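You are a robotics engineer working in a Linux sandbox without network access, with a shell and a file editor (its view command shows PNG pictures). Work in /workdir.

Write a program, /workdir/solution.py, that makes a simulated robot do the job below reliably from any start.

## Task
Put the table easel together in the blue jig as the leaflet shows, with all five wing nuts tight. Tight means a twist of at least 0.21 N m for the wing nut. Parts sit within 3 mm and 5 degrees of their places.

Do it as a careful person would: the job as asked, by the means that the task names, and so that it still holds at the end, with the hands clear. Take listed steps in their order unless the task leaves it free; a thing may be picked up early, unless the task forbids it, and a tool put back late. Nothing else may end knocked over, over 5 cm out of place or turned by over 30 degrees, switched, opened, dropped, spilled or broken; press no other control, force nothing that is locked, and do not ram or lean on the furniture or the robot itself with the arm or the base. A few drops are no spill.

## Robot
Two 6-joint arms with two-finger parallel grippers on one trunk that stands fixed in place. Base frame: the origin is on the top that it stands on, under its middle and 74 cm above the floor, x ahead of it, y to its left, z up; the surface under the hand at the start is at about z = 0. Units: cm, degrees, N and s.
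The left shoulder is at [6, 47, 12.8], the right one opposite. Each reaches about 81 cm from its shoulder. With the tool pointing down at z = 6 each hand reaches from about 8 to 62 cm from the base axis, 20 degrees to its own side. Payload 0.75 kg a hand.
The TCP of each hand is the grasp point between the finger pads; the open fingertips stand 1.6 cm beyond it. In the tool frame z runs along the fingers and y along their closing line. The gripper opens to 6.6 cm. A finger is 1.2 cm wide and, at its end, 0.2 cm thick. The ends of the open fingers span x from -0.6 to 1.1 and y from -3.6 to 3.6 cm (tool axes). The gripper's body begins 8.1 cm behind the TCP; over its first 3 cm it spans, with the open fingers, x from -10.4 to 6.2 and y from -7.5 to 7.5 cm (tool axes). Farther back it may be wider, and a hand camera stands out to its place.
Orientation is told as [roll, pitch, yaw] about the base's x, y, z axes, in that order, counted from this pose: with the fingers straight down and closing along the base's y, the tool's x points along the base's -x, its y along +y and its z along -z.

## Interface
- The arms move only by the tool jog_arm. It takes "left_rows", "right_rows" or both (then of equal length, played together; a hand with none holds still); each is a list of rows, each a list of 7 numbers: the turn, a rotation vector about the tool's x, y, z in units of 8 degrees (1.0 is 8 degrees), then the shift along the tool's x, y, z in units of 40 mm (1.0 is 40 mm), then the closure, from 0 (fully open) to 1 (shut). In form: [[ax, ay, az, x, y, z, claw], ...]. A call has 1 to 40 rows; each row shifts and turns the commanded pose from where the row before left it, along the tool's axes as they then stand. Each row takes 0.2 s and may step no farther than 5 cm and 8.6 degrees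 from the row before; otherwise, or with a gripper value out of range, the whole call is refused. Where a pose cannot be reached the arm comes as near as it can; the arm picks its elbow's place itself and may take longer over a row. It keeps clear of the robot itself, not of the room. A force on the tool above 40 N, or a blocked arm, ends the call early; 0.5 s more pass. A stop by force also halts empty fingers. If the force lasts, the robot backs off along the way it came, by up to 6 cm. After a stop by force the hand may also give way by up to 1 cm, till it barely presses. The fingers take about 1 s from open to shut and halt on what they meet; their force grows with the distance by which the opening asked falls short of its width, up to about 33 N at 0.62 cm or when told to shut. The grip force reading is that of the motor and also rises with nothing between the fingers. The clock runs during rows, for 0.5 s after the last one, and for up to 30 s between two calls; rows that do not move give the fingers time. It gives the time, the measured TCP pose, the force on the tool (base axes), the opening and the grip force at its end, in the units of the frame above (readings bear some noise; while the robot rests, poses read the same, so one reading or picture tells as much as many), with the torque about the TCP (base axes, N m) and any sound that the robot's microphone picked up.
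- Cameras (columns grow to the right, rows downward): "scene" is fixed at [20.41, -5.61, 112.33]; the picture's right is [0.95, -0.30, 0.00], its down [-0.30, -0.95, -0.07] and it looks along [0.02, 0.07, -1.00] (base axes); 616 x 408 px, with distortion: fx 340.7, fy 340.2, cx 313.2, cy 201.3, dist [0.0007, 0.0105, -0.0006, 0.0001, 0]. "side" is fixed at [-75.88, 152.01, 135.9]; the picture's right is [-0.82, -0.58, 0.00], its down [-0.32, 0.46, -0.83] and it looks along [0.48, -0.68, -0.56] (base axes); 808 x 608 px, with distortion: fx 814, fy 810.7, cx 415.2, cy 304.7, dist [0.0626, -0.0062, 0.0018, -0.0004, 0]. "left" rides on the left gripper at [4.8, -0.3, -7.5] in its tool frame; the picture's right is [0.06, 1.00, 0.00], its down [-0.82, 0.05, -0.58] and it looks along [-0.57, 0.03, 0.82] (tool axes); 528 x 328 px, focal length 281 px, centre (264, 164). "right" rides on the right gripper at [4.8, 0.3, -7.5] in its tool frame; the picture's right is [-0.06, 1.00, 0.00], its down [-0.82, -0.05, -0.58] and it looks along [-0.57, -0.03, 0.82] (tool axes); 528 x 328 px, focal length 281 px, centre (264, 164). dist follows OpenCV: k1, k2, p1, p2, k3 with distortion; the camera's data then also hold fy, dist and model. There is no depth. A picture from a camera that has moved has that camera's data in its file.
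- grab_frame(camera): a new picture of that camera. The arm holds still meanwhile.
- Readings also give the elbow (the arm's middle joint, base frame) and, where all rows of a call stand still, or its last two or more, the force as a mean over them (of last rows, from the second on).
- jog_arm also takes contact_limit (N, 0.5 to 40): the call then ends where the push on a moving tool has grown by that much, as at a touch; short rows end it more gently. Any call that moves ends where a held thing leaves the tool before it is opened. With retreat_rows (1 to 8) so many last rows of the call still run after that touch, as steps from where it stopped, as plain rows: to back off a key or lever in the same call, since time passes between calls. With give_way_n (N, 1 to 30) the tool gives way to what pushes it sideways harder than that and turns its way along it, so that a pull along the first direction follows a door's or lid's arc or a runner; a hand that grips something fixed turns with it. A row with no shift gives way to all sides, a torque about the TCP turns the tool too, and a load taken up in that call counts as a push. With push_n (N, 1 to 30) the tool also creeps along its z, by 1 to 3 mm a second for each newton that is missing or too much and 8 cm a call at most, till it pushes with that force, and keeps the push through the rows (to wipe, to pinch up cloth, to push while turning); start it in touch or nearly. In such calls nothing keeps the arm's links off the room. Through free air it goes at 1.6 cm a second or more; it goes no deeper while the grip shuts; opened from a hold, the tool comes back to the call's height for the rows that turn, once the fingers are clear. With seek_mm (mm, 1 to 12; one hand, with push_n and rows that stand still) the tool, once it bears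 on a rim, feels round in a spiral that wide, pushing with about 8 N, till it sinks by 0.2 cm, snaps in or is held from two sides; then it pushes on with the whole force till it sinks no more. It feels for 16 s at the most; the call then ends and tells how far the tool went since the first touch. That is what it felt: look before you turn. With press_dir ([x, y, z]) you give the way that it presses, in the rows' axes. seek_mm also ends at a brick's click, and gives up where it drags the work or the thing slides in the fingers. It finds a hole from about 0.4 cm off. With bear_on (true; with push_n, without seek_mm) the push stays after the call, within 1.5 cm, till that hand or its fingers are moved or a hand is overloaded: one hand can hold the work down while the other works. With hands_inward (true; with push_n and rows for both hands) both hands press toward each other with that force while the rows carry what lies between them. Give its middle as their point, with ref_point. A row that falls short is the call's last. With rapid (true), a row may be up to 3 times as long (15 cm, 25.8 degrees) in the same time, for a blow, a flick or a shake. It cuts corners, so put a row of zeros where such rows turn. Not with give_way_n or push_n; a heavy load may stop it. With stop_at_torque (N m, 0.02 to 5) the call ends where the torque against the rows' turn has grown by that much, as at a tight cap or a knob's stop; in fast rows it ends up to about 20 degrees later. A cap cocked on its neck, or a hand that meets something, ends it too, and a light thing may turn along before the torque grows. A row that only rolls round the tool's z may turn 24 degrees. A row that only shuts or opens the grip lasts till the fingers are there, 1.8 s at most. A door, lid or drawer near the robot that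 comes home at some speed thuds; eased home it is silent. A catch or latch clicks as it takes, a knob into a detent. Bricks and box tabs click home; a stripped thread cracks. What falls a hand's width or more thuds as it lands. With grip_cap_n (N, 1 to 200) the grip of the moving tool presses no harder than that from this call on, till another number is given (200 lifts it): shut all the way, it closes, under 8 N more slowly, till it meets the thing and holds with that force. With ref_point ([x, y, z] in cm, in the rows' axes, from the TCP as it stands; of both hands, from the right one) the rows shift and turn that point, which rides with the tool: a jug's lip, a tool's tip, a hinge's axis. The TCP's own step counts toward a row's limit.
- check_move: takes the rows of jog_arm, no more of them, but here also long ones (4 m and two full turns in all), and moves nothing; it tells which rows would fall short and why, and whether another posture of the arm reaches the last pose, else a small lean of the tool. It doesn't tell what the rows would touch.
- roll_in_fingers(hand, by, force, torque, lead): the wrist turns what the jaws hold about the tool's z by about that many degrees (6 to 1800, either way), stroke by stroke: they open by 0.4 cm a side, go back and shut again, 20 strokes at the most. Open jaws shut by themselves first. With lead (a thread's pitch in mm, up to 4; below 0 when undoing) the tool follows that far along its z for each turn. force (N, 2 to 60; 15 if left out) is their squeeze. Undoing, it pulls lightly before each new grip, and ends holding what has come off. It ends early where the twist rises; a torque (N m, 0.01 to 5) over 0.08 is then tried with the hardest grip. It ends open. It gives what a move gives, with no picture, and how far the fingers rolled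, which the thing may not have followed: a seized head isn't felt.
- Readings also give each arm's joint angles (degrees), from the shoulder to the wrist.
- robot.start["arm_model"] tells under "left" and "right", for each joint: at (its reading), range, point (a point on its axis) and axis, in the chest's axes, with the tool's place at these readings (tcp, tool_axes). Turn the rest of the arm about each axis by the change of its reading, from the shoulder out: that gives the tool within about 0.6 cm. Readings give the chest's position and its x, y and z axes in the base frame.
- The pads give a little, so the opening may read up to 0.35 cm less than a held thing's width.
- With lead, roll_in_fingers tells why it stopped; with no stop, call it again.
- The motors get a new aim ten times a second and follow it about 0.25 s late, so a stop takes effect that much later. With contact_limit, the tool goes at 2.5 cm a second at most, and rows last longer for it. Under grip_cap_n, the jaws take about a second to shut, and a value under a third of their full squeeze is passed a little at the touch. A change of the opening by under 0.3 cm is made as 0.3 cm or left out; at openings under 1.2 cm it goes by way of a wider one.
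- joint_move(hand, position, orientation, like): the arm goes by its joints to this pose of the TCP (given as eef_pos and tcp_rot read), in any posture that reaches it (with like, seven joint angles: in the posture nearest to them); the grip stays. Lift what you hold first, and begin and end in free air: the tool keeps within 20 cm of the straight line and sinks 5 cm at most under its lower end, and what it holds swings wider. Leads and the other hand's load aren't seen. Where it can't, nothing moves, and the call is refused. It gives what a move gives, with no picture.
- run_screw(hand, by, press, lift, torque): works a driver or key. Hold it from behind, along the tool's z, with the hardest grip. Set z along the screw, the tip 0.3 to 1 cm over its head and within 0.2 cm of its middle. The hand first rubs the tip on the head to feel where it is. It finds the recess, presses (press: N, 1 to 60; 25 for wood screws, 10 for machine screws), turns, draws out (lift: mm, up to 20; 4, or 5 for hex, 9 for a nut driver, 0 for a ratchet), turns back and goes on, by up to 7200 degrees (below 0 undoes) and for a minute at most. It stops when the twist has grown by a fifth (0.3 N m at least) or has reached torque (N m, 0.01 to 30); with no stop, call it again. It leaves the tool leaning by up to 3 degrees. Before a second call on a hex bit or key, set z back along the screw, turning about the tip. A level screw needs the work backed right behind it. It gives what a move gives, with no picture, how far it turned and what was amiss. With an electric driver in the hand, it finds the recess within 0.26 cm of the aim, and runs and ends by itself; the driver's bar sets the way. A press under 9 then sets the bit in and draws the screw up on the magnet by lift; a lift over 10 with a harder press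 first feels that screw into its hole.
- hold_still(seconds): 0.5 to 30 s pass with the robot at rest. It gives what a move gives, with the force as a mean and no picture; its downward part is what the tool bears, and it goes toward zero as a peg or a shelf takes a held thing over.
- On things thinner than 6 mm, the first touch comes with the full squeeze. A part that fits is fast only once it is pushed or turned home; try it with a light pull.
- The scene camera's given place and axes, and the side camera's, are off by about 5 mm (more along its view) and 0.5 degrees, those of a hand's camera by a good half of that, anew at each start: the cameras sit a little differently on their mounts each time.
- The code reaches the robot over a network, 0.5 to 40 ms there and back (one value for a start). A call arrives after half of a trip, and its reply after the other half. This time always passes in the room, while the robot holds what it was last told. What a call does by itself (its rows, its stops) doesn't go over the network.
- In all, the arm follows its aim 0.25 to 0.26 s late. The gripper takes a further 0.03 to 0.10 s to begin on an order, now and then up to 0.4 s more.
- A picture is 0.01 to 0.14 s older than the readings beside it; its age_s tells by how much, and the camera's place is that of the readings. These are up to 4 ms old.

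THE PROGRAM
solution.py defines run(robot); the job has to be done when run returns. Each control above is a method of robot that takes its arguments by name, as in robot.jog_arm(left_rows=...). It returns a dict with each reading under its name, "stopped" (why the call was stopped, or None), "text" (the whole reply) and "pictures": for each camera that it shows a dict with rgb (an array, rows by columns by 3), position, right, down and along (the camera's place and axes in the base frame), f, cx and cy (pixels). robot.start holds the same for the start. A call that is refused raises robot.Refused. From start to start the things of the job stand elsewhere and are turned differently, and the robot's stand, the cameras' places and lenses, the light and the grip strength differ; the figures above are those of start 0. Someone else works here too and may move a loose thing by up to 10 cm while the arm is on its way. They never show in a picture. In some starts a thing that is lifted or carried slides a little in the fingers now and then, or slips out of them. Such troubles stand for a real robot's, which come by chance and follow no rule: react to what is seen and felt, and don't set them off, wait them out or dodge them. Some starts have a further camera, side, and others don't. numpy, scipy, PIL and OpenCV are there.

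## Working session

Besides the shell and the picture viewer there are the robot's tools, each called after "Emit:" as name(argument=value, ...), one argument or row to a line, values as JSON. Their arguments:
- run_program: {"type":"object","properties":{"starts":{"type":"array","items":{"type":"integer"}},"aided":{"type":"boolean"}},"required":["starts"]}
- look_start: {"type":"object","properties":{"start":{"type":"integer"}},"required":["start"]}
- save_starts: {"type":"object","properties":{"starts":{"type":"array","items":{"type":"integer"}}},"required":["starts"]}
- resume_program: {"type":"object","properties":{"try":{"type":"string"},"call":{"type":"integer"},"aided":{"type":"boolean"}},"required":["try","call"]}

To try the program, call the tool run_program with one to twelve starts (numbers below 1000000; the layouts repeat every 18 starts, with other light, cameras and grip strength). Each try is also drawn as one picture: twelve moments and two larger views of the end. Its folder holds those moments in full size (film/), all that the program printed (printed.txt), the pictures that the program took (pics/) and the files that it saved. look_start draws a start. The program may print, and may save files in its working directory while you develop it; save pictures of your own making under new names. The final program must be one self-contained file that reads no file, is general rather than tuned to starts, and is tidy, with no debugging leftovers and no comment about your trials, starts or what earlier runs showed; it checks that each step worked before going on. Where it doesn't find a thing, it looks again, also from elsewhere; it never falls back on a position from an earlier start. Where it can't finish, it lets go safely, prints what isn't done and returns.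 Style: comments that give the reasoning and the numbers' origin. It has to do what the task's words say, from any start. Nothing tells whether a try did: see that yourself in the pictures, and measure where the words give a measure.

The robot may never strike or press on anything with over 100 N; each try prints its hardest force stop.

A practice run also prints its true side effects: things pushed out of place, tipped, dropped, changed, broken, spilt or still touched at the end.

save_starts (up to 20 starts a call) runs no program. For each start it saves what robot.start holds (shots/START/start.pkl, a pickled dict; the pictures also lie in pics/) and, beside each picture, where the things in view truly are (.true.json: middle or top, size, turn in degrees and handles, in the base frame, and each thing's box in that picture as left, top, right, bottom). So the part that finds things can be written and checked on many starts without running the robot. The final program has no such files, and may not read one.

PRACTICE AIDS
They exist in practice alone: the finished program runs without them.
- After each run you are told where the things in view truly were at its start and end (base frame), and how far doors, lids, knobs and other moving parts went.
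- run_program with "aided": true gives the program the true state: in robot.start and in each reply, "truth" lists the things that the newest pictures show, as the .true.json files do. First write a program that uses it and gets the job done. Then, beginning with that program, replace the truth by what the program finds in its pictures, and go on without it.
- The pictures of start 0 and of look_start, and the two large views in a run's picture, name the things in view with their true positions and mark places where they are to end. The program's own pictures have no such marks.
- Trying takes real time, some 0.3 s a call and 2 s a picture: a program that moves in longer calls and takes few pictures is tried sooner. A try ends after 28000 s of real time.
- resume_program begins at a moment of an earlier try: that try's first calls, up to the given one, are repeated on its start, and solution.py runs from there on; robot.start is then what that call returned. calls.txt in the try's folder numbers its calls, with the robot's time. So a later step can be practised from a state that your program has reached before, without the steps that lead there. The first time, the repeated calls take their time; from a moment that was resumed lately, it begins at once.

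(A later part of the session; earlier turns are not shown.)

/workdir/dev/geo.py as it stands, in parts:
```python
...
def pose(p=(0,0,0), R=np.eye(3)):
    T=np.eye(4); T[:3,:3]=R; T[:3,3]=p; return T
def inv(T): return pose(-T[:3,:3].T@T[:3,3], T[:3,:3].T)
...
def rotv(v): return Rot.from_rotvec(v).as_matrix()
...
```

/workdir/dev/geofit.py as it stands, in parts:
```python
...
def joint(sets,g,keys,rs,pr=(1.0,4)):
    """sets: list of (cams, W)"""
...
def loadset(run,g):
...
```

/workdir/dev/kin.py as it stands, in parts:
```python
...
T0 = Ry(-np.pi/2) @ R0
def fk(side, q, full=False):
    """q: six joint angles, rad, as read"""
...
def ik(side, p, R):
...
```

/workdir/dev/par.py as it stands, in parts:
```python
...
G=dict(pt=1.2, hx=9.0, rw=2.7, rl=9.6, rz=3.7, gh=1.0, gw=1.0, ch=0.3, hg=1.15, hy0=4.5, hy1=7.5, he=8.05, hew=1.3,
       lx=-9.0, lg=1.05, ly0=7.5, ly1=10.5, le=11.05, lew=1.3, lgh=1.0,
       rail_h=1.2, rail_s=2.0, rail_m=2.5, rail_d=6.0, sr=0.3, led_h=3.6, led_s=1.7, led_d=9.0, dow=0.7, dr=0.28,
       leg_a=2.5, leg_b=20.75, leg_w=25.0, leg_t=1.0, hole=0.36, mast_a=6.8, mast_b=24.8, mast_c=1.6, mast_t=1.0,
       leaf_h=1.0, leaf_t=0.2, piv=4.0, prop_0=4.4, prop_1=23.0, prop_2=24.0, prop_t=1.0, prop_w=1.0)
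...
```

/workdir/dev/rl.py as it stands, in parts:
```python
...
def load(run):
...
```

```bash
cd /workdir && cat > dev/t3.py <<'EOF'
import sys; sys.path.insert(0,'dev')
from geofit import *
G.update(pickle.load(open('dev/G.pkl','rb')))
sets=[loadset(r,G) for r in ('runs/005_start8','runs/005_start13','runs/005_start26')]
joint(sets,G,list(G),(4,3,2,2))
pickle.dump(G,open('dev/G2.pkl','wb'))
pickle.dump([[dict(T=c.T,T0=c.T0,H=c.H,n=c.n,good=c.good,side=c.side,read=c.read,id=c.id,tool=c.tool) for c in cams] for cams,W in sets],open('dev/cams5.pkl','wb'))
EOF
export OMP_NUM_THREADS=1; time python3 dev/t3.py
cat > dev/t4.py <<'EOF'
import sys; sys.path.insert(0,'dev')
from geo import *; import kin, pickle
np.set_printoptions(precision=2,suppress=True,linewidth=200)
S=pickle.load(open('dev/cams5.pkl','rb'))
def X(side):
    sg=1 if side=='left' else -1
    r=np.array([sg*0.06,0.9982,0]); d=np.array([-0.8166,sg*0.049,-0.5752]); a=np.array([-0.574,sg*0.0345,0.818])
    u,_,v=np.linalg.svd(np.stack([r,d,a],1)); return pose([4.745,-sg*0.285,-7.48],u@v)
for si,cams in enumerate(S[:1]):
  for side in ('right','left'):
    for c in cams:
        if c['side']!=side or c['good']/max(1,c['n'])<0.3: continue
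        t0=c['T0']@inv(X(side)); t1=c['T']@inv(X(side))
        q0=kin.ik(side,t0[:3,3],t0[:3,:3]); q1=kin.ik(side,t1[:3,3],t1[:3,:3])
        if q1 is None or q0 is None: continue
        sd=np.degrees(np.sqrt(np.diag(np.linalg.inv(c['H']))[3:]).max())
        print(side[0],c['id'],c['n'],round(c['good']/c['n'],2),round(sd,2),np.degrees(q0).round(0),np.degrees(q1-q0),(t1-t0)[:3,3])
EOF
python3 dev/t4.py
```

```text
4 0.561
3 0.57
2 0.577
2 0.577
{'pt': 1.45, 'hx': 9.11, 'rw': 2.41, 'rl': 9.54, 'rz': 3.59, 'gh': 0.89, 'gw': 1.13, 'ch': 0.2, 'hg': 1.14, 'hy0': 4.57, 'hy1': 7.59, 'he': 8.15, 'hew': 1.21, 'lx': -9.03, 'lg': 1.03, 'ly0': 7.58, 'ly1': 10.59, 'le': 11.12, 'lew': 1.21, 'lgh': 0.87, 'rail_h': 1.2, 'rail_s': 1.85, 'rail_m': 2.42, 'rail_d': 6.04, 'sr': 0.23, 'led_h': 3.39, 'led_s': 1.87, 'led_d': 9.24, 'dow': 1.02, 'dr': 0.28, 'leg_a': 2.13, 'leg_b': 20.44, 'leg_w': 25.12, 'leg_t': 1.06, 'hole': 0.31, 'mast_a': 6.94, 'mast_b': 24.96, 'mast_c': 1.73, 'mast_t': 1.08, 'leaf_h': 1.03, 'leaf_t': 0.14, 'piv': 4.03, 'prop_0': 4.17, 'prop_1': 23.22, 'prop_2': 24.14, 'prop_t': 0.94, 'prop_w': 0.93}
r 4 834 0.51 0.09 [ 47.  28. -18.   2.  78. -46.] [-0.4   0.83 -0.49 -0.27  0.41 -0.73] [ 0.35 -0.27 -0.47]
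r 6 772 0.54 0.07 [ 57.  25. -17.  -1.  83. -55.] [-0.34  0.51 -0.11 -0.44  0.17 -0.57] [ 0.36 -0.24 -0.36]
r 8 643 0.62 0.1 [ 70.  21. -18.  -1.  75.  55.] [ 0.18  0.51 -0.1  -0.76  0.75  0.2 ] [ 0.04 -0.2  -0.44]
r 11 1075 0.58 0.1 [  16.   -1.    7.   -0.   85. -123.] [ 0.25  1.08 -1.02 -0.66  0.8  -0.18] [ 0.28  0.   -0.13]
r 13 859 0.59 0.08 [ 80.  30. -24. -31.  97. -19.] [-0.31 -0.08  0.59 -0.71  0.02 -0.29] [ 0.41 -0.33 -0.08]
r 16 888 0.62 0.08 [71.  7.  3. -1. 81. 20.] [-0.12  0.3   0.33 -0.66  0.44 -0.34] [ 0.2  -0.37 -0.36]
r 18 726 0.56 0.09 [67. 13. -3. -8. 79. 94.] [ 0.14  0.48  0.16 -0.64  0.61 -0.15] [ 0.02 -0.27 -0.41]
r 21 996 0.51 0.07 [ 24.  -2.  18.  -0.  75. -78.] [ 0.3   0.85 -0.75 -1.05  0.78  0.26] [ 0.19 -0.11 -0.12]
r 23 614 0.59 0.09 [60.  7. 16. 13. 65.  2.] [-0.17  0.45  0.15 -0.48  0.41 -0.53] [ 0.09 -0.34 -0.41]
r 25 1137 0.59 0.07 [ 66.   8.  -0.  -1.  83. -27.] [-0.24  0.11  0.53 -0.64  0.02 -0.47] [ 0.26 -0.36 -0.34]
r 28 852 0.58 0.09 [51. 18. -9. 28. 92. 37.] [-0.02  0.4  -0.08 -0.43  0.96 -0.43] [-0.05 -0.31 -0.26]
r 30 1640 0.53 0.08 [ 17. -10.  12.  -0.  89. -76.] [-0.04  0.76 -0.59 -0.74  0.54 -0.3 ] [ 0.23 -0.22 -0.09]
r 33 239 0.68 0.53 [ 71.  29. -25.  -9. 100. -77.] [-0.44  0.    0.55 -0.35 -0.24 -0.67] [ 0.39 -0.29 -0.25]
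r 35 1241 0.63 0.08 [ 66.  10.  -9.  -1.  90. -39.] [-0.32  0.15  0.35 -0.58  0.17 -0.59] [ 0.32 -0.33 -0.28]
r 37 255 0.64 0.3 [ 72.  31. -21.  -6.  90. -44.] [-0.37 -0.32  1.22 -0.44 -0.68 -0.41] [ 0.34 -0.42 -0.32]
r 40 939 0.61 0.08 [  28.  -10.   19.   -1.   82. -117.] [ 0.21  1.23 -0.92 -0.69  0.72 -0.25] [ 0.3   0.02 -0.18]
r 43 358 0.63 0.16 [ 52.  38. -36.   6.  84.  85.] [-0.04  1.25 -1.53 -0.26  1.72 -0.22] [ 0.05 -0.13 -0.41]
r 45 789 0.53 0.08 [ 76.  42. -44.  -1.  93.  99.] [-0.05  1.01 -1.   -0.21  1.4  -0.33] [ 0.07 -0.19 -0.42]
r 47 584 0.59 0.11 [ 44.  36. -44.  13.  99.  98.] [ 0.21  1.9  -2.39 -0.52  2.21  0.28] [ 0.03  0.01 -0.52]
r 50 947 0.53 0.1 [ 37. -10.  31.  -0.  70. -13.] [ 0.7   0.62 -0.09 -1.6   0.43  1.11] [ 0.03 -0.2  -0.25]
r 52 350 0.59 0.18 [ 51.  28. -20.  -1.  82.  29.] [-0.1   0.58 -0.2  -0.65  0.67 -0.46] [ 0.14 -0.31 -0.39]
r 54 933 0.63 0.06 [ 64.  41. -45.  -1.  95.  -9.] [-0.06  0.29  0.09 -0.76  0.49 -0.22] [ 0.2  -0.32 -0.31]
r 57 916 0.58 0.1 [ 58.  22. -27.   9.  96.  88.] [ 0.18  0.53 -0.28 -0.49  0.99 -0.21] [-0.08 -0.18 -0.3 ]
r 59 705 0.54 0.13 [ 46.  -5.  14.  -1.  83. 106.] [ 0.51  0.91 -0.31 -0.73  0.91  0.26] [-0.09 -0.04 -0.35]
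r 62 528 0.42 0.27 [ 72.  52. -57. -10.  90. 100.] [-0.1  -0.37  1.37  0.06 -0.23 -0.55] [-0.02 -0.32 -0.37]
r 64 1433 0.58 0.06 [ 58.  21. -18.  -1.  88. -35.] [-0.29  0.31  0.1  -0.61  0.27 -0.56] [ 0.31 -0.33 -0.3 ]
l 68 670 0.54 0.07 [  38.   30.  -17.   27.   87. -103.] [-0.75 -0.2   0.55  0.76 -0.05 -1.46] [0.17 0.33 0.03]
l 71 837 0.6 0.08 [ 65.  25. -27.   0.  92.  29.] [-0.13 -0.85  1.1   0.69 -0.68 -0.82] [-0.21  0.14  0.14]
l 73 803 0.55 0.07 [ 59.  34. -26.  13.  75.  12.] [-0.16 -0.76  1.04  0.76 -0.66 -0.98] [-0.16  0.09  0.22]
l 76 1384 0.63 0.1 [  21.  -12.   16.    1.   87. -101.] [-0.68 -0.13 -0.14  0.49  0.27 -1.41] [0.01 0.19 0.14]
l 78 864 0.59 0.08 [75. 21. -9. -2. 73. 37.] [-0.05 -0.72  0.89  0.74 -0.65 -0.76] [-0.25  0.12  0.12]
l 81 799 0.58 0.09 [ 54.  41. -48.   0.  97.  -4.] [-0.36 -1.16  2.02  0.9  -1.25 -1.07] [-0.09  0.17  0.04]
l 83 1364 0.59 0.09 [59.  7. -3.  0. 83.  3.] [-0.17 -0.86  1.02  0.68 -0.58 -0.88] [-0.25  0.19  0.07]
l 86 952 0.51 0.1 [  25.   -6.   12.    1.   84. -128.] [-0.71  1.1  -1.14  0.57  0.8  -1.59] [ 0.38  0.05 -0.03]
l 88 515 0.59 0.12 [ 81.  32. -26. -15.  88. -18.] [-0.   -1.07  1.7   0.53 -1.06 -0.38] [-0.23  0.27 -0.  ]
l 90 582 0.57 0.13 [ 55.  51. -63.   0. 101.   1.] [-0.35 -1.6   2.87  0.93 -1.56 -1.01] [-0.08  0.15  0.1 ]
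l 93 969 0.59 0.08 [ 60.  25. -26.  -5.  96. -46.] [-0.52 -0.78  0.87  0.82 -0.29 -1.17] [-0.02  0.31  0.17]
l 95 1216 0.55 0.09 [ 24.  -6.  24.   1.  72. -87.] [-0.39  0.21 -0.54  0.29  0.74 -1.06] [0.07 0.09 0.16]
l 98 714 0.58 0.09 [ 72.  42. -43.   5.  95.  65.] [-0.06  0.16 -0.7   0.77  0.42 -0.66] [-0.17 -0.15  0.23]
l 100 1104 0.56 0.06 [ 60.  30. -28.   0.  89. -34.] [-0.38 -1.    1.37  0.78 -0.63 -1.07] [-0.1   0.3   0.16]
l 102 668 0.59 0.07 [ 62.  40. -42.   3.  82. -74.] [-0.63 -1.11  1.92  1.08 -1.05 -1.44] [0.11 0.36 0.07]
l 105 528 0.63 0.12 [35.  1. 25.  1. 65. 44.] [ 0.32  0.54 -0.58  0.05  0.29 -0.24] [ 0.05 -0.28 -0.04]
l 107 987 0.54 0.07 [ 53.  42. -51.  -5.  96. -81.] [-0.72 -0.91  1.6   1.03 -0.9  -1.28] [0.16 0.35 0.  ]
l 109 654 0.61 0.07 [ 59.  32. -27.   0.  85. -61.] [-0.51 -0.76  1.01  0.82 -0.41 -1.25] [0.01 0.3  0.15]
l 112 271 0.65 0.19 [ 61.   7.  11.   7.  63. -82.] [-0.76 -0.67  0.85  1.13 -0.3  -1.71] [0.04 0.35 0.07]
l 114 670 0.6 0.17 [32. -9. 21.  1. 78. 12.] [ 0.88 -0.2   0.32 -0.18 -0.46  0.49] [-0.22 -0.33 -0.06]
l 116 674 0.63 0.12 [ 70.  37. -39. -10.  96.  24.] [ 0.14 -0.82  1.21  0.51 -0.67 -0.3 ] [-0.34  0.06  0.09]
l 119 226 0.68 0.2 [ 68.  25. -16.  -0.  81. -76.] [-0.57 -0.87  1.06  0.89 -0.45 -1.25] [0.04 0.34 0.17]
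l 121 437 0.61 0.18 [ 51.  43. -49.  17.  84.  85.] [-0.41  1.14 -2.51  0.98  1.49 -0.5 ] [ 0.22 -0.13  0.3 ]
l 124 876 0.51 0.09 [  29.    1.   20.    1.   69. -114.] [-0.63  0.45 -0.44  0.62  0.52 -1.51] [ 0.13  0.13 -0.05]
l 126 942 0.58 0.07 [ 57.  28. -29.   6.  80. -84.] [-0.73 -0.5   0.64  1.01 -0.15 -1.48] [0.19 0.33 0.14]
l 128 1611 0.56 0.07 [ 44.  25. -31.   1.  97. -51.] [-0.77 -0.53  0.93  1.01 -0.45 -1.44] [ 0.07  0.34 -0.03]
real	1m40.101s
user	1m38.828s
sys	0m1.179s
```

```bash
cd /workdir && cat > dev/t3b.py <<'EOF'
import sys; sys.path.insert(0,'dev')
from geofit import *
G.update(pickle.load(open('dev/G2.pkl','rb')))
sets=[loadset('4',G)]
joint(sets,G,[],(3,2,2))
S=pickle.load(open('dev/cams5.pkl','rb'))[:3]
S+=[[dict(T=c.T,T0=c.T0,H=c.H,n=c.n,good=c.good,side=c.side,read=c.read,id=c.id,tool=c.tool) for c in cams] for cams,W in sets]
pickle.dump(S,open('dev/cams5.pkl','wb'))
EOF
export OMP_NUM_THREADS=1; python3 dev/t3b.py
cat > dev/t4.py <<'EOF'
import sys; sys.path.insert(0,'dev')
from geo import *; import kin, pickle
from scipy.optimize import least_squares
np.set_printoptions(precision=2,suppress=True,linewidth=200)
S=pickle.load(open('dev/cams5.pkl','rb'))
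def X(side):
    sg=1 if side=='left' else -1
    r=np.array([sg*0.06,0.9982,0]); d=np.array([-0.8166,sg*0.049,-0.5752]); a=np.array([-0.574,sg*0.0345,0.818])
    u,_,v=np.linalg.svd(np.stack([r,d,a],1)); return pose([4.745,-sg*0.285,-7.48],u@v)
def grav(side,q):
    p,R,pts,ax=kin.fk(side,q,True)
    sh,e,w=pts[0],pts[2],pts[3]
    M=[(0.8,sh+(e-sh)*.65,1),(0.7,e+(w-e)*.55,2),(0.4,w+R[:,2]*4.5,4),(0.65,w+R@[-1.5,0,9],5)]
    return np.array([sum(np.cross((c-pts[j])/100,[0,0,-9.81*m])@ax[j] for m,c,k in M if k>=j) for j in range(6)])
D=[]
for si,cams in enumerate(S):
  for side in ('right','left'):
    d=[]
    for c in cams:
        if c['side']!=side or c['good']/max(1,c['n'])<0.4 or c['n']<250: continue
        t0=c['T0']@inv(X(side)); q0=kin.ik(side,t0[:3,3],t0[:3,:3])
        if q0 is None: continue
        C=np.linalg.inv(c['H'])*0.5+np.diag([.03**2]*3+[np.radians(.08)**2]*3)
        d.append((q0,grav(side,q0),c['T'],np.linalg.cholesky(np.linalg.inv(C)).T,c['id'],c['read']))
    D.append((si,side,d))
def res(x,side,d,raw=False):
    out=[]
    for q,g,T,L,_,_ in d:
        dq=np.radians(x[:6]+x[12:18]*g+x[18:24]*np.tanh(g/0.05))
        M=pose(*kin.fk(side,q+dq))@pose(x[6:9],rotv(np.radians(x[9:12])))@X(side)
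        e=np.r_[T[:3,3]-M[:3,3]-x[24:27],Rot.from_matrix(T[:3,:3]@M[:3,:3].T).as_rotvec()]
        out.append(e*[1,1,1,57.3,57.3,57.3] if raw else L@e)
    return np.array(out) if raw else np.r_[np.concatenate(out),x/PR]
for PR in (np.r_[[3]*6,[.3]*3,[.3]*3,[1e-3]*12,[1e-3]*3],np.r_[[3]*6,[.3]*3,[.3]*3,[1]*12,[.2]*3]):
  for si,side,d in D:
    r=least_squares(res,np.zeros(27),args=(side,d),loss='soft_l1',f_scale=2,x_scale=PR); x=r.x; e=res(x,side,d,True)
    print(si,side[0],len(d),'off',x[:6],'cam',x[6:12],'rms',np.sqrt((e**2).mean(0)))
    if PR[12]>.1: print('      comp',x[12:18],'bl',x[18:24],x[24:])
EOF
python3 dev/t4.py
```

```text
3 0.519
2 0.52
2 0.52
{}
0 r 25 off [-0.07  0.57 -0.59 -0.42  0.93 -0.35] cam [ 0.14 -0.13  0.19  0.28 -0.01 -0.  ] rms [0.09 0.15 0.09 0.33 0.18 0.15]
0 l 25 off [-0.31 -0.07  0.08  0.59 -0.13 -1.  ] cam [ 0.24 -0.16 -0.1   0.13 -0.24  0.01] rms [0.13 0.12 0.09 0.29 0.26 0.09]
1 r 26 off [-1.47  0.13 -0.44  3.37  1.25  0.56] cam [ 0.4   0.26 -0.16 -0.04 -0.13  0.01] rms [0.12 0.1  0.08 0.26 0.21 0.09]
1 l 26 off [-0.48  0.74 -1.02  0.02  2.03 -2.48] cam [ 0.11  0.19  0.35 -0.19  0.18  0.02] rms [0.14 0.2  0.11 0.29 0.27 0.12]
2 r 26 off [-0.1   0.44 -0.37 -0.41  0.77 -0.43] cam [ 0.02  0.05  0.   -0.04 -0.13 -0.  ] rms [0.09 0.11 0.1  0.24 0.2  0.13]
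2 l 26 off [-0.24 -0.07  0.25  0.59 -0.28 -1.09] cam [ 0.38 -0.1  -0.23  0.25 -0.29  0.01] rms [0.13 0.09 0.11 0.23 0.29 0.1 ]
3 r 18 off [ 0.52 -0.07  0.31 -0.75 -1.08  0.96] cam [ 0.11  0.17 -0.18  0.04 -0.23  0.01] rms [0.17 0.16 0.13 0.4  0.37 0.23]
3 l 11 off [ 0.06 -0.42  0.42  2.01 -1.67 -1.04] cam [-0.02 -0.33 -0.26  0.34 -0.55  0.01] rms [0.13 0.27 0.22 0.63 0.22 0.12]
0 r 25 off [ 0.2   0.03  0.42 -0.39  0.77 -0.08] cam [ 0.15 -0.1   0.1   0.28 -0.04 -0.  ] rms [0.08 0.11 0.1  0.34 0.15 0.14]
      comp [-0.    0.02 -0.1  -0.35 -0.05 -0.01] bl [-0.    0.    0.05  0.04 -0.03 -0.15] [ 0.33  0.06 -0.07]
0 l 25 off [-0.01 -0.12  1.09  0.63  0.17 -0.69] cam [ 0.22 -0.17 -0.26  0.09 -0.2   0.01] rms [0.11 0.11 0.08 0.26 0.23 0.09]
      comp [ 0.   -0.01 -0.29 -0.43  0.18  0.  ] bl [-0.   -0.01  0.12  0.08 -0.1   0.  ] [ 0.27  0.11 -0.34]
1 r 26 off [-0.98 -0.21 -0.23  3.36  1.34  1.03] cam [ 0.36  0.36 -0.26 -0.02 -0.16  0.01] rms [0.08 0.08 0.07 0.23 0.17 0.09]
      comp [ 0.    0.03 -0.01  0.49 -0.1  -0.02] bl [ 0.   -0.02 -0.03 -0.02 -0.08 -0.08] [ 0.37 -0.27 -0.15]
1 l 26 off [ 0.08  0.23 -1.01  0.07  2.29 -1.91] cam [ 0.18  0.1   0.18 -0.22  0.15  0.02] rms [0.12 0.12 0.1  0.29 0.23 0.12]
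      comp [ 0.   -0.    0.1   0.46 -0.05  0.03] bl [-0.    0.02 -0.11 -0.12 -0.07  0.  ] [ 0.61  0.06 -0.4 ]
2 r 26 off [ 0.04 -0.14 -0.72 -0.42  0.78 -0.29] cam [ 0.04  0.04  0.02 -0.07 -0.15 -0.  ] rms [0.09 0.08 0.09 0.26 0.17 0.13]
      comp [-0.    0.03  0.2  -0.2  -0.04 -0.01] bl [-0.   -0.02 -0.08  0.01 -0.05 -0.01] [ 0.21  0.12 -0.06]
2 l 26 off [ 0.05  0.06  0.98  0.61 -0.11 -0.79] cam [ 0.32 -0.12 -0.43  0.21 -0.26  0.01] rms [0.1  0.07 0.11 0.2  0.27 0.1 ]
      comp [-0.   -0.02 -0.22 -0.55 -0.56 -0.11] bl [-0.    0.01  0.11  0.1  -0.   -0.  ] [ 0.23  0.14 -0.29]
3 r 18 off [-0.07  0.38 -0.41 -0.88 -1.19  0.4 ] cam [ 0.09  0.06 -0.42  0.02 -0.12  0.  ] rms [0.11 0.11 0.11 0.33 0.35 0.24]
      comp [-0.   -0.02  0.1   1.33 -0.93 -0.  ] bl [-0.    0.04 -0.05 -0.12 -0.02 -0.06] [-0.54  0.27 -0.15]
3 l 11 off [-0.44  0.75 -1.37  2.08 -2.31 -1.53] cam [ 0.   -0.25 -0.79  0.32 -0.13  0.01] rms [0.1  0.13 0.12 0.54 0.23 0.12]
      comp [-0.   -0.02  0.24  0.4   0.58 -0.  ] bl [ 0.    0.08 -0.15 -0.15 -0.31 -0.01] [-0.84  0.28 -0.22]
```

```bash
cd /workdir; ls; ls dev runs; wc -l dev/*.py
```

```text
dev
pics
runs
shots
solution.py
start0
v
dev:
G.pkl
G2.pkl
arm0.py
base0.py
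cams4.pkl
cams5.pkl
crop.py
fit.py
geo.py
geofit.py
kin.py
logw.py
mont.py
par.py
rl.py
t1.py
t2.py
t3.py
t3b.py
t4.py

runs:
002_start1
003_start11
004_start11
005_start13
005_start26
005_start8
   29 dev/arm0.py
   31 dev/base0.py
   10 dev/crop.py
  104 dev/fit.py
   60 dev/geo.py
   59 dev/geofit.py
   42 dev/kin.py
   15 dev/logw.py
   15 dev/mont.py
   63 dev/par.py
   23 dev/rl.py
   15 dev/t1.py
    8 dev/t2.py
    7 dev/t3.py
    8 dev/t3b.py
   38 dev/t4.py
  527 total
```

```bash
cd /workdir; cat dev/kin.py dev/arm0.py dev/logw.py dev/rl.py dev/geo.py
```

```text
import numpy as np, cv2, time, os, pickle
from scipy.spatial.transform import Rotation as Rot
R0 = np.diag([-1., 1., -1.])
def rpy2R(a): return Rot.from_euler('xyz', a, degrees=True).as_matrix() @ R0
def R2rpy(R): return Rot.from_matrix(R @ R0).as_euler('xyz', degrees=True)
def Rx(a): c,s=np.cos(a),np.sin(a); return np.array([[1,0,0],[0,c,-s],[0,s,c]])
def Ry(a): c,s=np.cos(a),np.sin(a); return np.array([[c,0,s],[0,1,0],[-s,0,c]])
def Rz(a): c,s=np.cos(a),np.sin(a); return np.array([[c,-s,0],[s,c,0],[0,0,1]])
SH = {'left': np.array([6,47,12.8]), 'right': np.array([6,-47,12.8])}
SG = {'left': -1., 'right': 1.}
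T0 = Ry(-np.pi/2) @ R0
def fk(side, q, full=False):
    """q: six joint angles, rad, as read"""
    s = SG[side]
    A = Rz(s*q[0]); B = A @ Ry(q[1]); e = SH[side] + B @ [6,0,30]
    C = B @ Ry(q[2]); w = e + C @ [30,0,0]
    D = C @ Rx(s*q[3]); E = D @ Ry(q[4]); F = E @ Rx(s*q[5])
    p = w + F[:,0]*19.975
    if full:
        return p, F @ T0, [SH[side], SH[side], e, w, w, w], [s*A[:,2], B[:,1], C[:,1], s*C[:,0], E[:,1], s*E[:,0]]
    return p, F @ T0
def ik(side, p, R):
    s = SG[side]; F = R @ T0.T
    w = np.asarray(p) - F[:,0]*19.975 - SH[side]
    az = np.arctan2(w[1], w[0]); r = np.hypot(w[0], w[1]); d = np.linalg.norm(w)
    L1 = np.hypot(6,30); L2 = 30.
    c = (d*d - L1*L1 - L2*L2)/(2*L1*L2)
    if abs(c) > 1: return None
    bend = np.arccos(c)
    el = np.arctan2(w[2], r) + np.arctan2(L2*np.sin(bend), L1+L2*np.cos(bend))
    q1 = np.arctan2(30,6) - el; q2 = bend - np.arctan2(30,6) + 0*q1
    q2 = -(el - bend) - q1 + np.pi/2 - np.pi/2
    M = (Rz(az) @ Ry(q1+q2)).T @ F
    q4 = np.arccos(np.clip(M[0,0],-1,1)); q3 = np.arctan2(M[1,0], -M[2,0]); q5 = np.arctan2(M[0,1], M[0,2])
    return np.array([s*az, q1, q2, s*q3, q4, s*q5])
def qread(r, side):
    a = np.array(r[side+'_joint angles'], float)
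    return np.radians([a[0], a[1], a[3]-90, a[4], a[5], a[6]])
LO = np.radians([-175,-104,2-90,-175,-105,-175]); HI = np.radians([175,70,178-90,175,126,175])
def reach(side, p, R, m=2):
    q = ik(side, p, R)
    return q is not None and np.all(q > LO+np.radians(m)) and np.all(q < HI-np.radians(m))
class Arm:
    def __init__(s, robot, side):
        s.robot, s.side, s.last = robot, side, robot.start
        s.cp, s.cR = s.pose()
        s.claw = 0.
    def pose(s, r=None):
        r = r or s.last
        return np.array(r[s.side+'_eef_pos'], float), rpy2R(r[s.side+'_tcp_rot'])
    def rows(s, p, R, step=3.0, turn=8.0):
        p = np.array(p, float)
        rv = Rot.from_matrix(s.cR.T @ R).as_rotvec()
        n = int(max(1, np.ceil(np.linalg.norm(p-s.cp)/step), np.ceil(np.degrees(np.linalg.norm(rv))/turn)))
        rows = []; Rc = s.cR.copy(); dR = Rot.from_rotvec(rv/n).as_matrix()
        for i in range(n):
            d = Rc.T @ ((p-s.cp)/n)
            rows.append([*(np.degrees(rv/n)/8), *(d/4), s.claw]); Rc = Rc @ dR
        s.cp, s.cR = p, R
        return [[float(v) for v in r] for r in rows]
    def go(s, p, R=None, step=3.0, turn=8.0, hold=0, **kw):
        R = s.cR if R is None else R
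        if not reach(s.side, p, R):
            print('unreachable', p, R2rpy(R)); return None
        rows = s.rows(p, R, step, turn) + [[0,0,0,0,0,0,s.claw]]*hold
        for i in range(0, len(rows), 40):
            s.last = s.robot.jog_arm(**{s.side+'_rows': rows[i:i+40]}, **kw)
        mp, mR = s.pose()
        print(s.side[0], 'cmd', np.round(s.cp,2), np.round(R2rpy(s.cR),1), 'err', np.round(mp-s.cp,2), np.round(np.degrees(Rot.from_matrix(mR@s.cR.T).as_rotvec()),1), 'F', s.last[s.side+'_force'], s.last['stopped'] or '', s.last['clock'])
        return s.last
    def pic(s): return s.robot.grab_frame(camera=s.side)
class Logged:
    """Development only: records every call and reply."""
    def __init__(s, robot):
        s._r = robot; s.start = robot.start; s.Refused = robot.Refused
        s._f = open('log.pkl', 'wb'); s._put('start', {}, robot.start)
    def _put(s, name, kw, r):
        r = dict(r)
        if 'pictures' in r: r['pictures'] = {c: {k: v for k, v in p.items() if k != 'rgb'} for c, p in r['pictures'].items()}
        pickle.dump((name, kw, r), s._f); s._f.flush()
    def note(s, name, **kw): s._put('note', {'name': name}, kw)
    def __getattr__(s, name):
        fn = getattr(s._r, name)
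        def call(**kw):
            r = fn(**kw); s._put(name, kw, r); return r
        return call
import pickle, glob, os, cv2, numpy as np
def load(run):
    d = run if os.path.isdir(run) else sorted(glob.glob(f'/workdir/runs/{int(run):03d}_*'))[0]
    out=[]; f=open(d+'/log.pkl','rb')
    while True:
        try: out.append(pickle.load(f))
        except EOFError: break
    files=[x for x in sorted(glob.glob(d+'/pics/*.png'), key=lambda x:int(os.path.basename(x).split('_')[0])) if not os.path.basename(x).startswith('000')]
    k=0; last=None
    for name,kw,r in out:
        if 'clock' in r: last=r
        if name=='grab_frame':
            r['file']=files[k]; k+=1; r['last']=last
    return out
def pics(run):
    res=[]
    for name,kw,r in load(run):
        if name=='grab_frame':
            p=dict(r['pictures'][kw['camera']]); p['side']=kw['camera']; p['file']=r['file']; p['last']=r['last']; p['truth']=r.get('truth')
            p['id']=int(os.path.basename(r['file']).split('_')[0])
            res.append(p)
    return res
def rgb(p): return cv2.imread(p['file'])[...,::-1].copy()
import numpy as np, cv2
from scipy.spatial import ConvexHull
from scipy.spatial.transform import Rotation as Rot
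def pose(p=(0,0,0), R=np.eye(3)):
    T=np.eye(4); T[:3,:3]=R; T[:3,3]=p; return T
def inv(T): return pose(-T[:3,:3].T@T[:3,3], T[:3,:3].T)
def app(T,P): return np.asarray(P)@T[:3,:3].T+T[:3,3]
def rotv(v): return Rot.from_rotvec(v).as_matrix()
def flat(x,y,z,yaw): return pose((x,y,z),rotv([0,0,np.radians(yaw)]))
class Solid:
    def __init__(s, pts, kind, step=0.35):
        pts=np.array(pts,float); h=ConvexHull(pts); s.kind=kind
        s.V=pts[h.vertices]
        s.planes=h.equations[np.unique(np.round(h.equations,4)+0.0,axis=0,return_index=True)[1]]
        rows=[]
        for f,(tri,nb) in enumerate(zip(h.simplices,h.neighbors)):
            for k in range(3):
                n1,n2=h.equations[f,:3],h.equations[nb[k],:3]
                if nb[k]<f or n1@n2>0.9999: continue
                a,b=pts[tri[(k+1)%3]],pts[tri[(k+2)%3]]; L=np.linalg.norm(b-a); n=max(1,round(L/step))
                rows+=[[*(a+(b-a)*(i+.5)/n),*((b-a)/L),*n1,*n2,n1@n2>0.9] for i in range(n)]
        s.E=np.array(rows,float)
def box(x0,x1,y0,y1,z0,z1): return [(x,y,z) for x in (x0,x1) for y in (y0,y1) for z in (z0,z1)]
def disc(x,y,z,r,n=20): return [(x+r*np.cos(a),y+r*np.sin(a),z) for a in np.arange(n)*2*np.pi/n]
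def ring(x,y,z,r,up=1,n=12):
    a=np.arange(n)*2*np.pi/n; c,s,o=np.cos(a),np.sin(a),np.zeros(n)
    return np.stack([x+r*c,y+r*s,z+o,-s,c,o,o,o,up+o,o,o,up+o,o],1)
class Shape:
    def __init__(s, solids, rings=()):
        s.solids=solids; s.E=np.vstack([x.E for x in solids]+list(rings))
        s.owner=np.concatenate([np.full(len(x.E),i) for i,x in enumerate(solids)]+[np.full(len(r),-1) for r in rings])
    def hides(s,c,P,eps=0.03):
        """points P hidden from the eye c (own frame)"""
        out=np.zeros(len(P),bool); d=P-c; L=np.linalg.norm(d,axis=1)
        for x in s.solids:
            den=d@x.planes[:,:3].T; num=-(x.planes[:,:3]@c+x.planes[:,3]+0.004)
            with np.errstate(divide='ignore',invalid='ignore'): t=num/den
            t0=np.where(den<0,t,0).max(1); t1=np.where(den>=0,t,1).min(1)
            out|=(np.minimum(t1,1)-t0)*L>eps
        return out
    def edges(s,c):
        E=s.E; v=c-E[:,:3]; v/=np.linalg.norm(v,axis=1)[:,None]
        a,b=(v*E[:,6:9]).sum(1),(v*E[:,9:12]).sum(1)
        sil=(a>0)!=(b>0)
        return np.flatnonzero(np.where(E[:,12]>0,sil,(a>0)|(b>0))),sil
class Cam:
    def __init__(s,p,rgb):
        R=np.stack([p['right'],p['down'],p['along']],1); u,_,v=np.linalg.svd(R)
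        s.T=pose(p['position'],u@v); s.T0=s.T.copy(); s.f=p['f']; s.c=np.array([p['cx'],p['cy']])-0.5; s.rgb=rgb
        s.g=cv2.GaussianBlur(np.sqrt(rgb.astype(np.float32)*255),(0,0),0.6)
    def proj(s,P):
        Q=app(inv(s.T),P); return Q[...,:2]/np.maximum(Q[...,2:],0.1)*s.f+s.c
    def ray(s,uv):
        uv=np.asarray(uv,float); return np.concatenate([(uv-s.c)/s.f,np.ones(uv.shape[:-1]+(1,))],-1)@s.T[:3,:3].T
    def hit(s,uv,z):
        d=s.ray(uv); return s.T[:3,3]+d*((z-s.T[2,3])/d[...,2:])
def ortho(cam,x0,x1,y0,y1,z,k):
    X,Y=np.meshgrid(np.arange(x1,x0,-1/k),np.arange(y1,y0,-1/k),indexing='ij')
    uv=cam.proj(np.stack([X,Y,X*0+z],-1)).astype(np.float32)
    return cv2.remap(cam.rgb,uv[...,0],uv[...,1],cv2.INTER_CUBIC)
```

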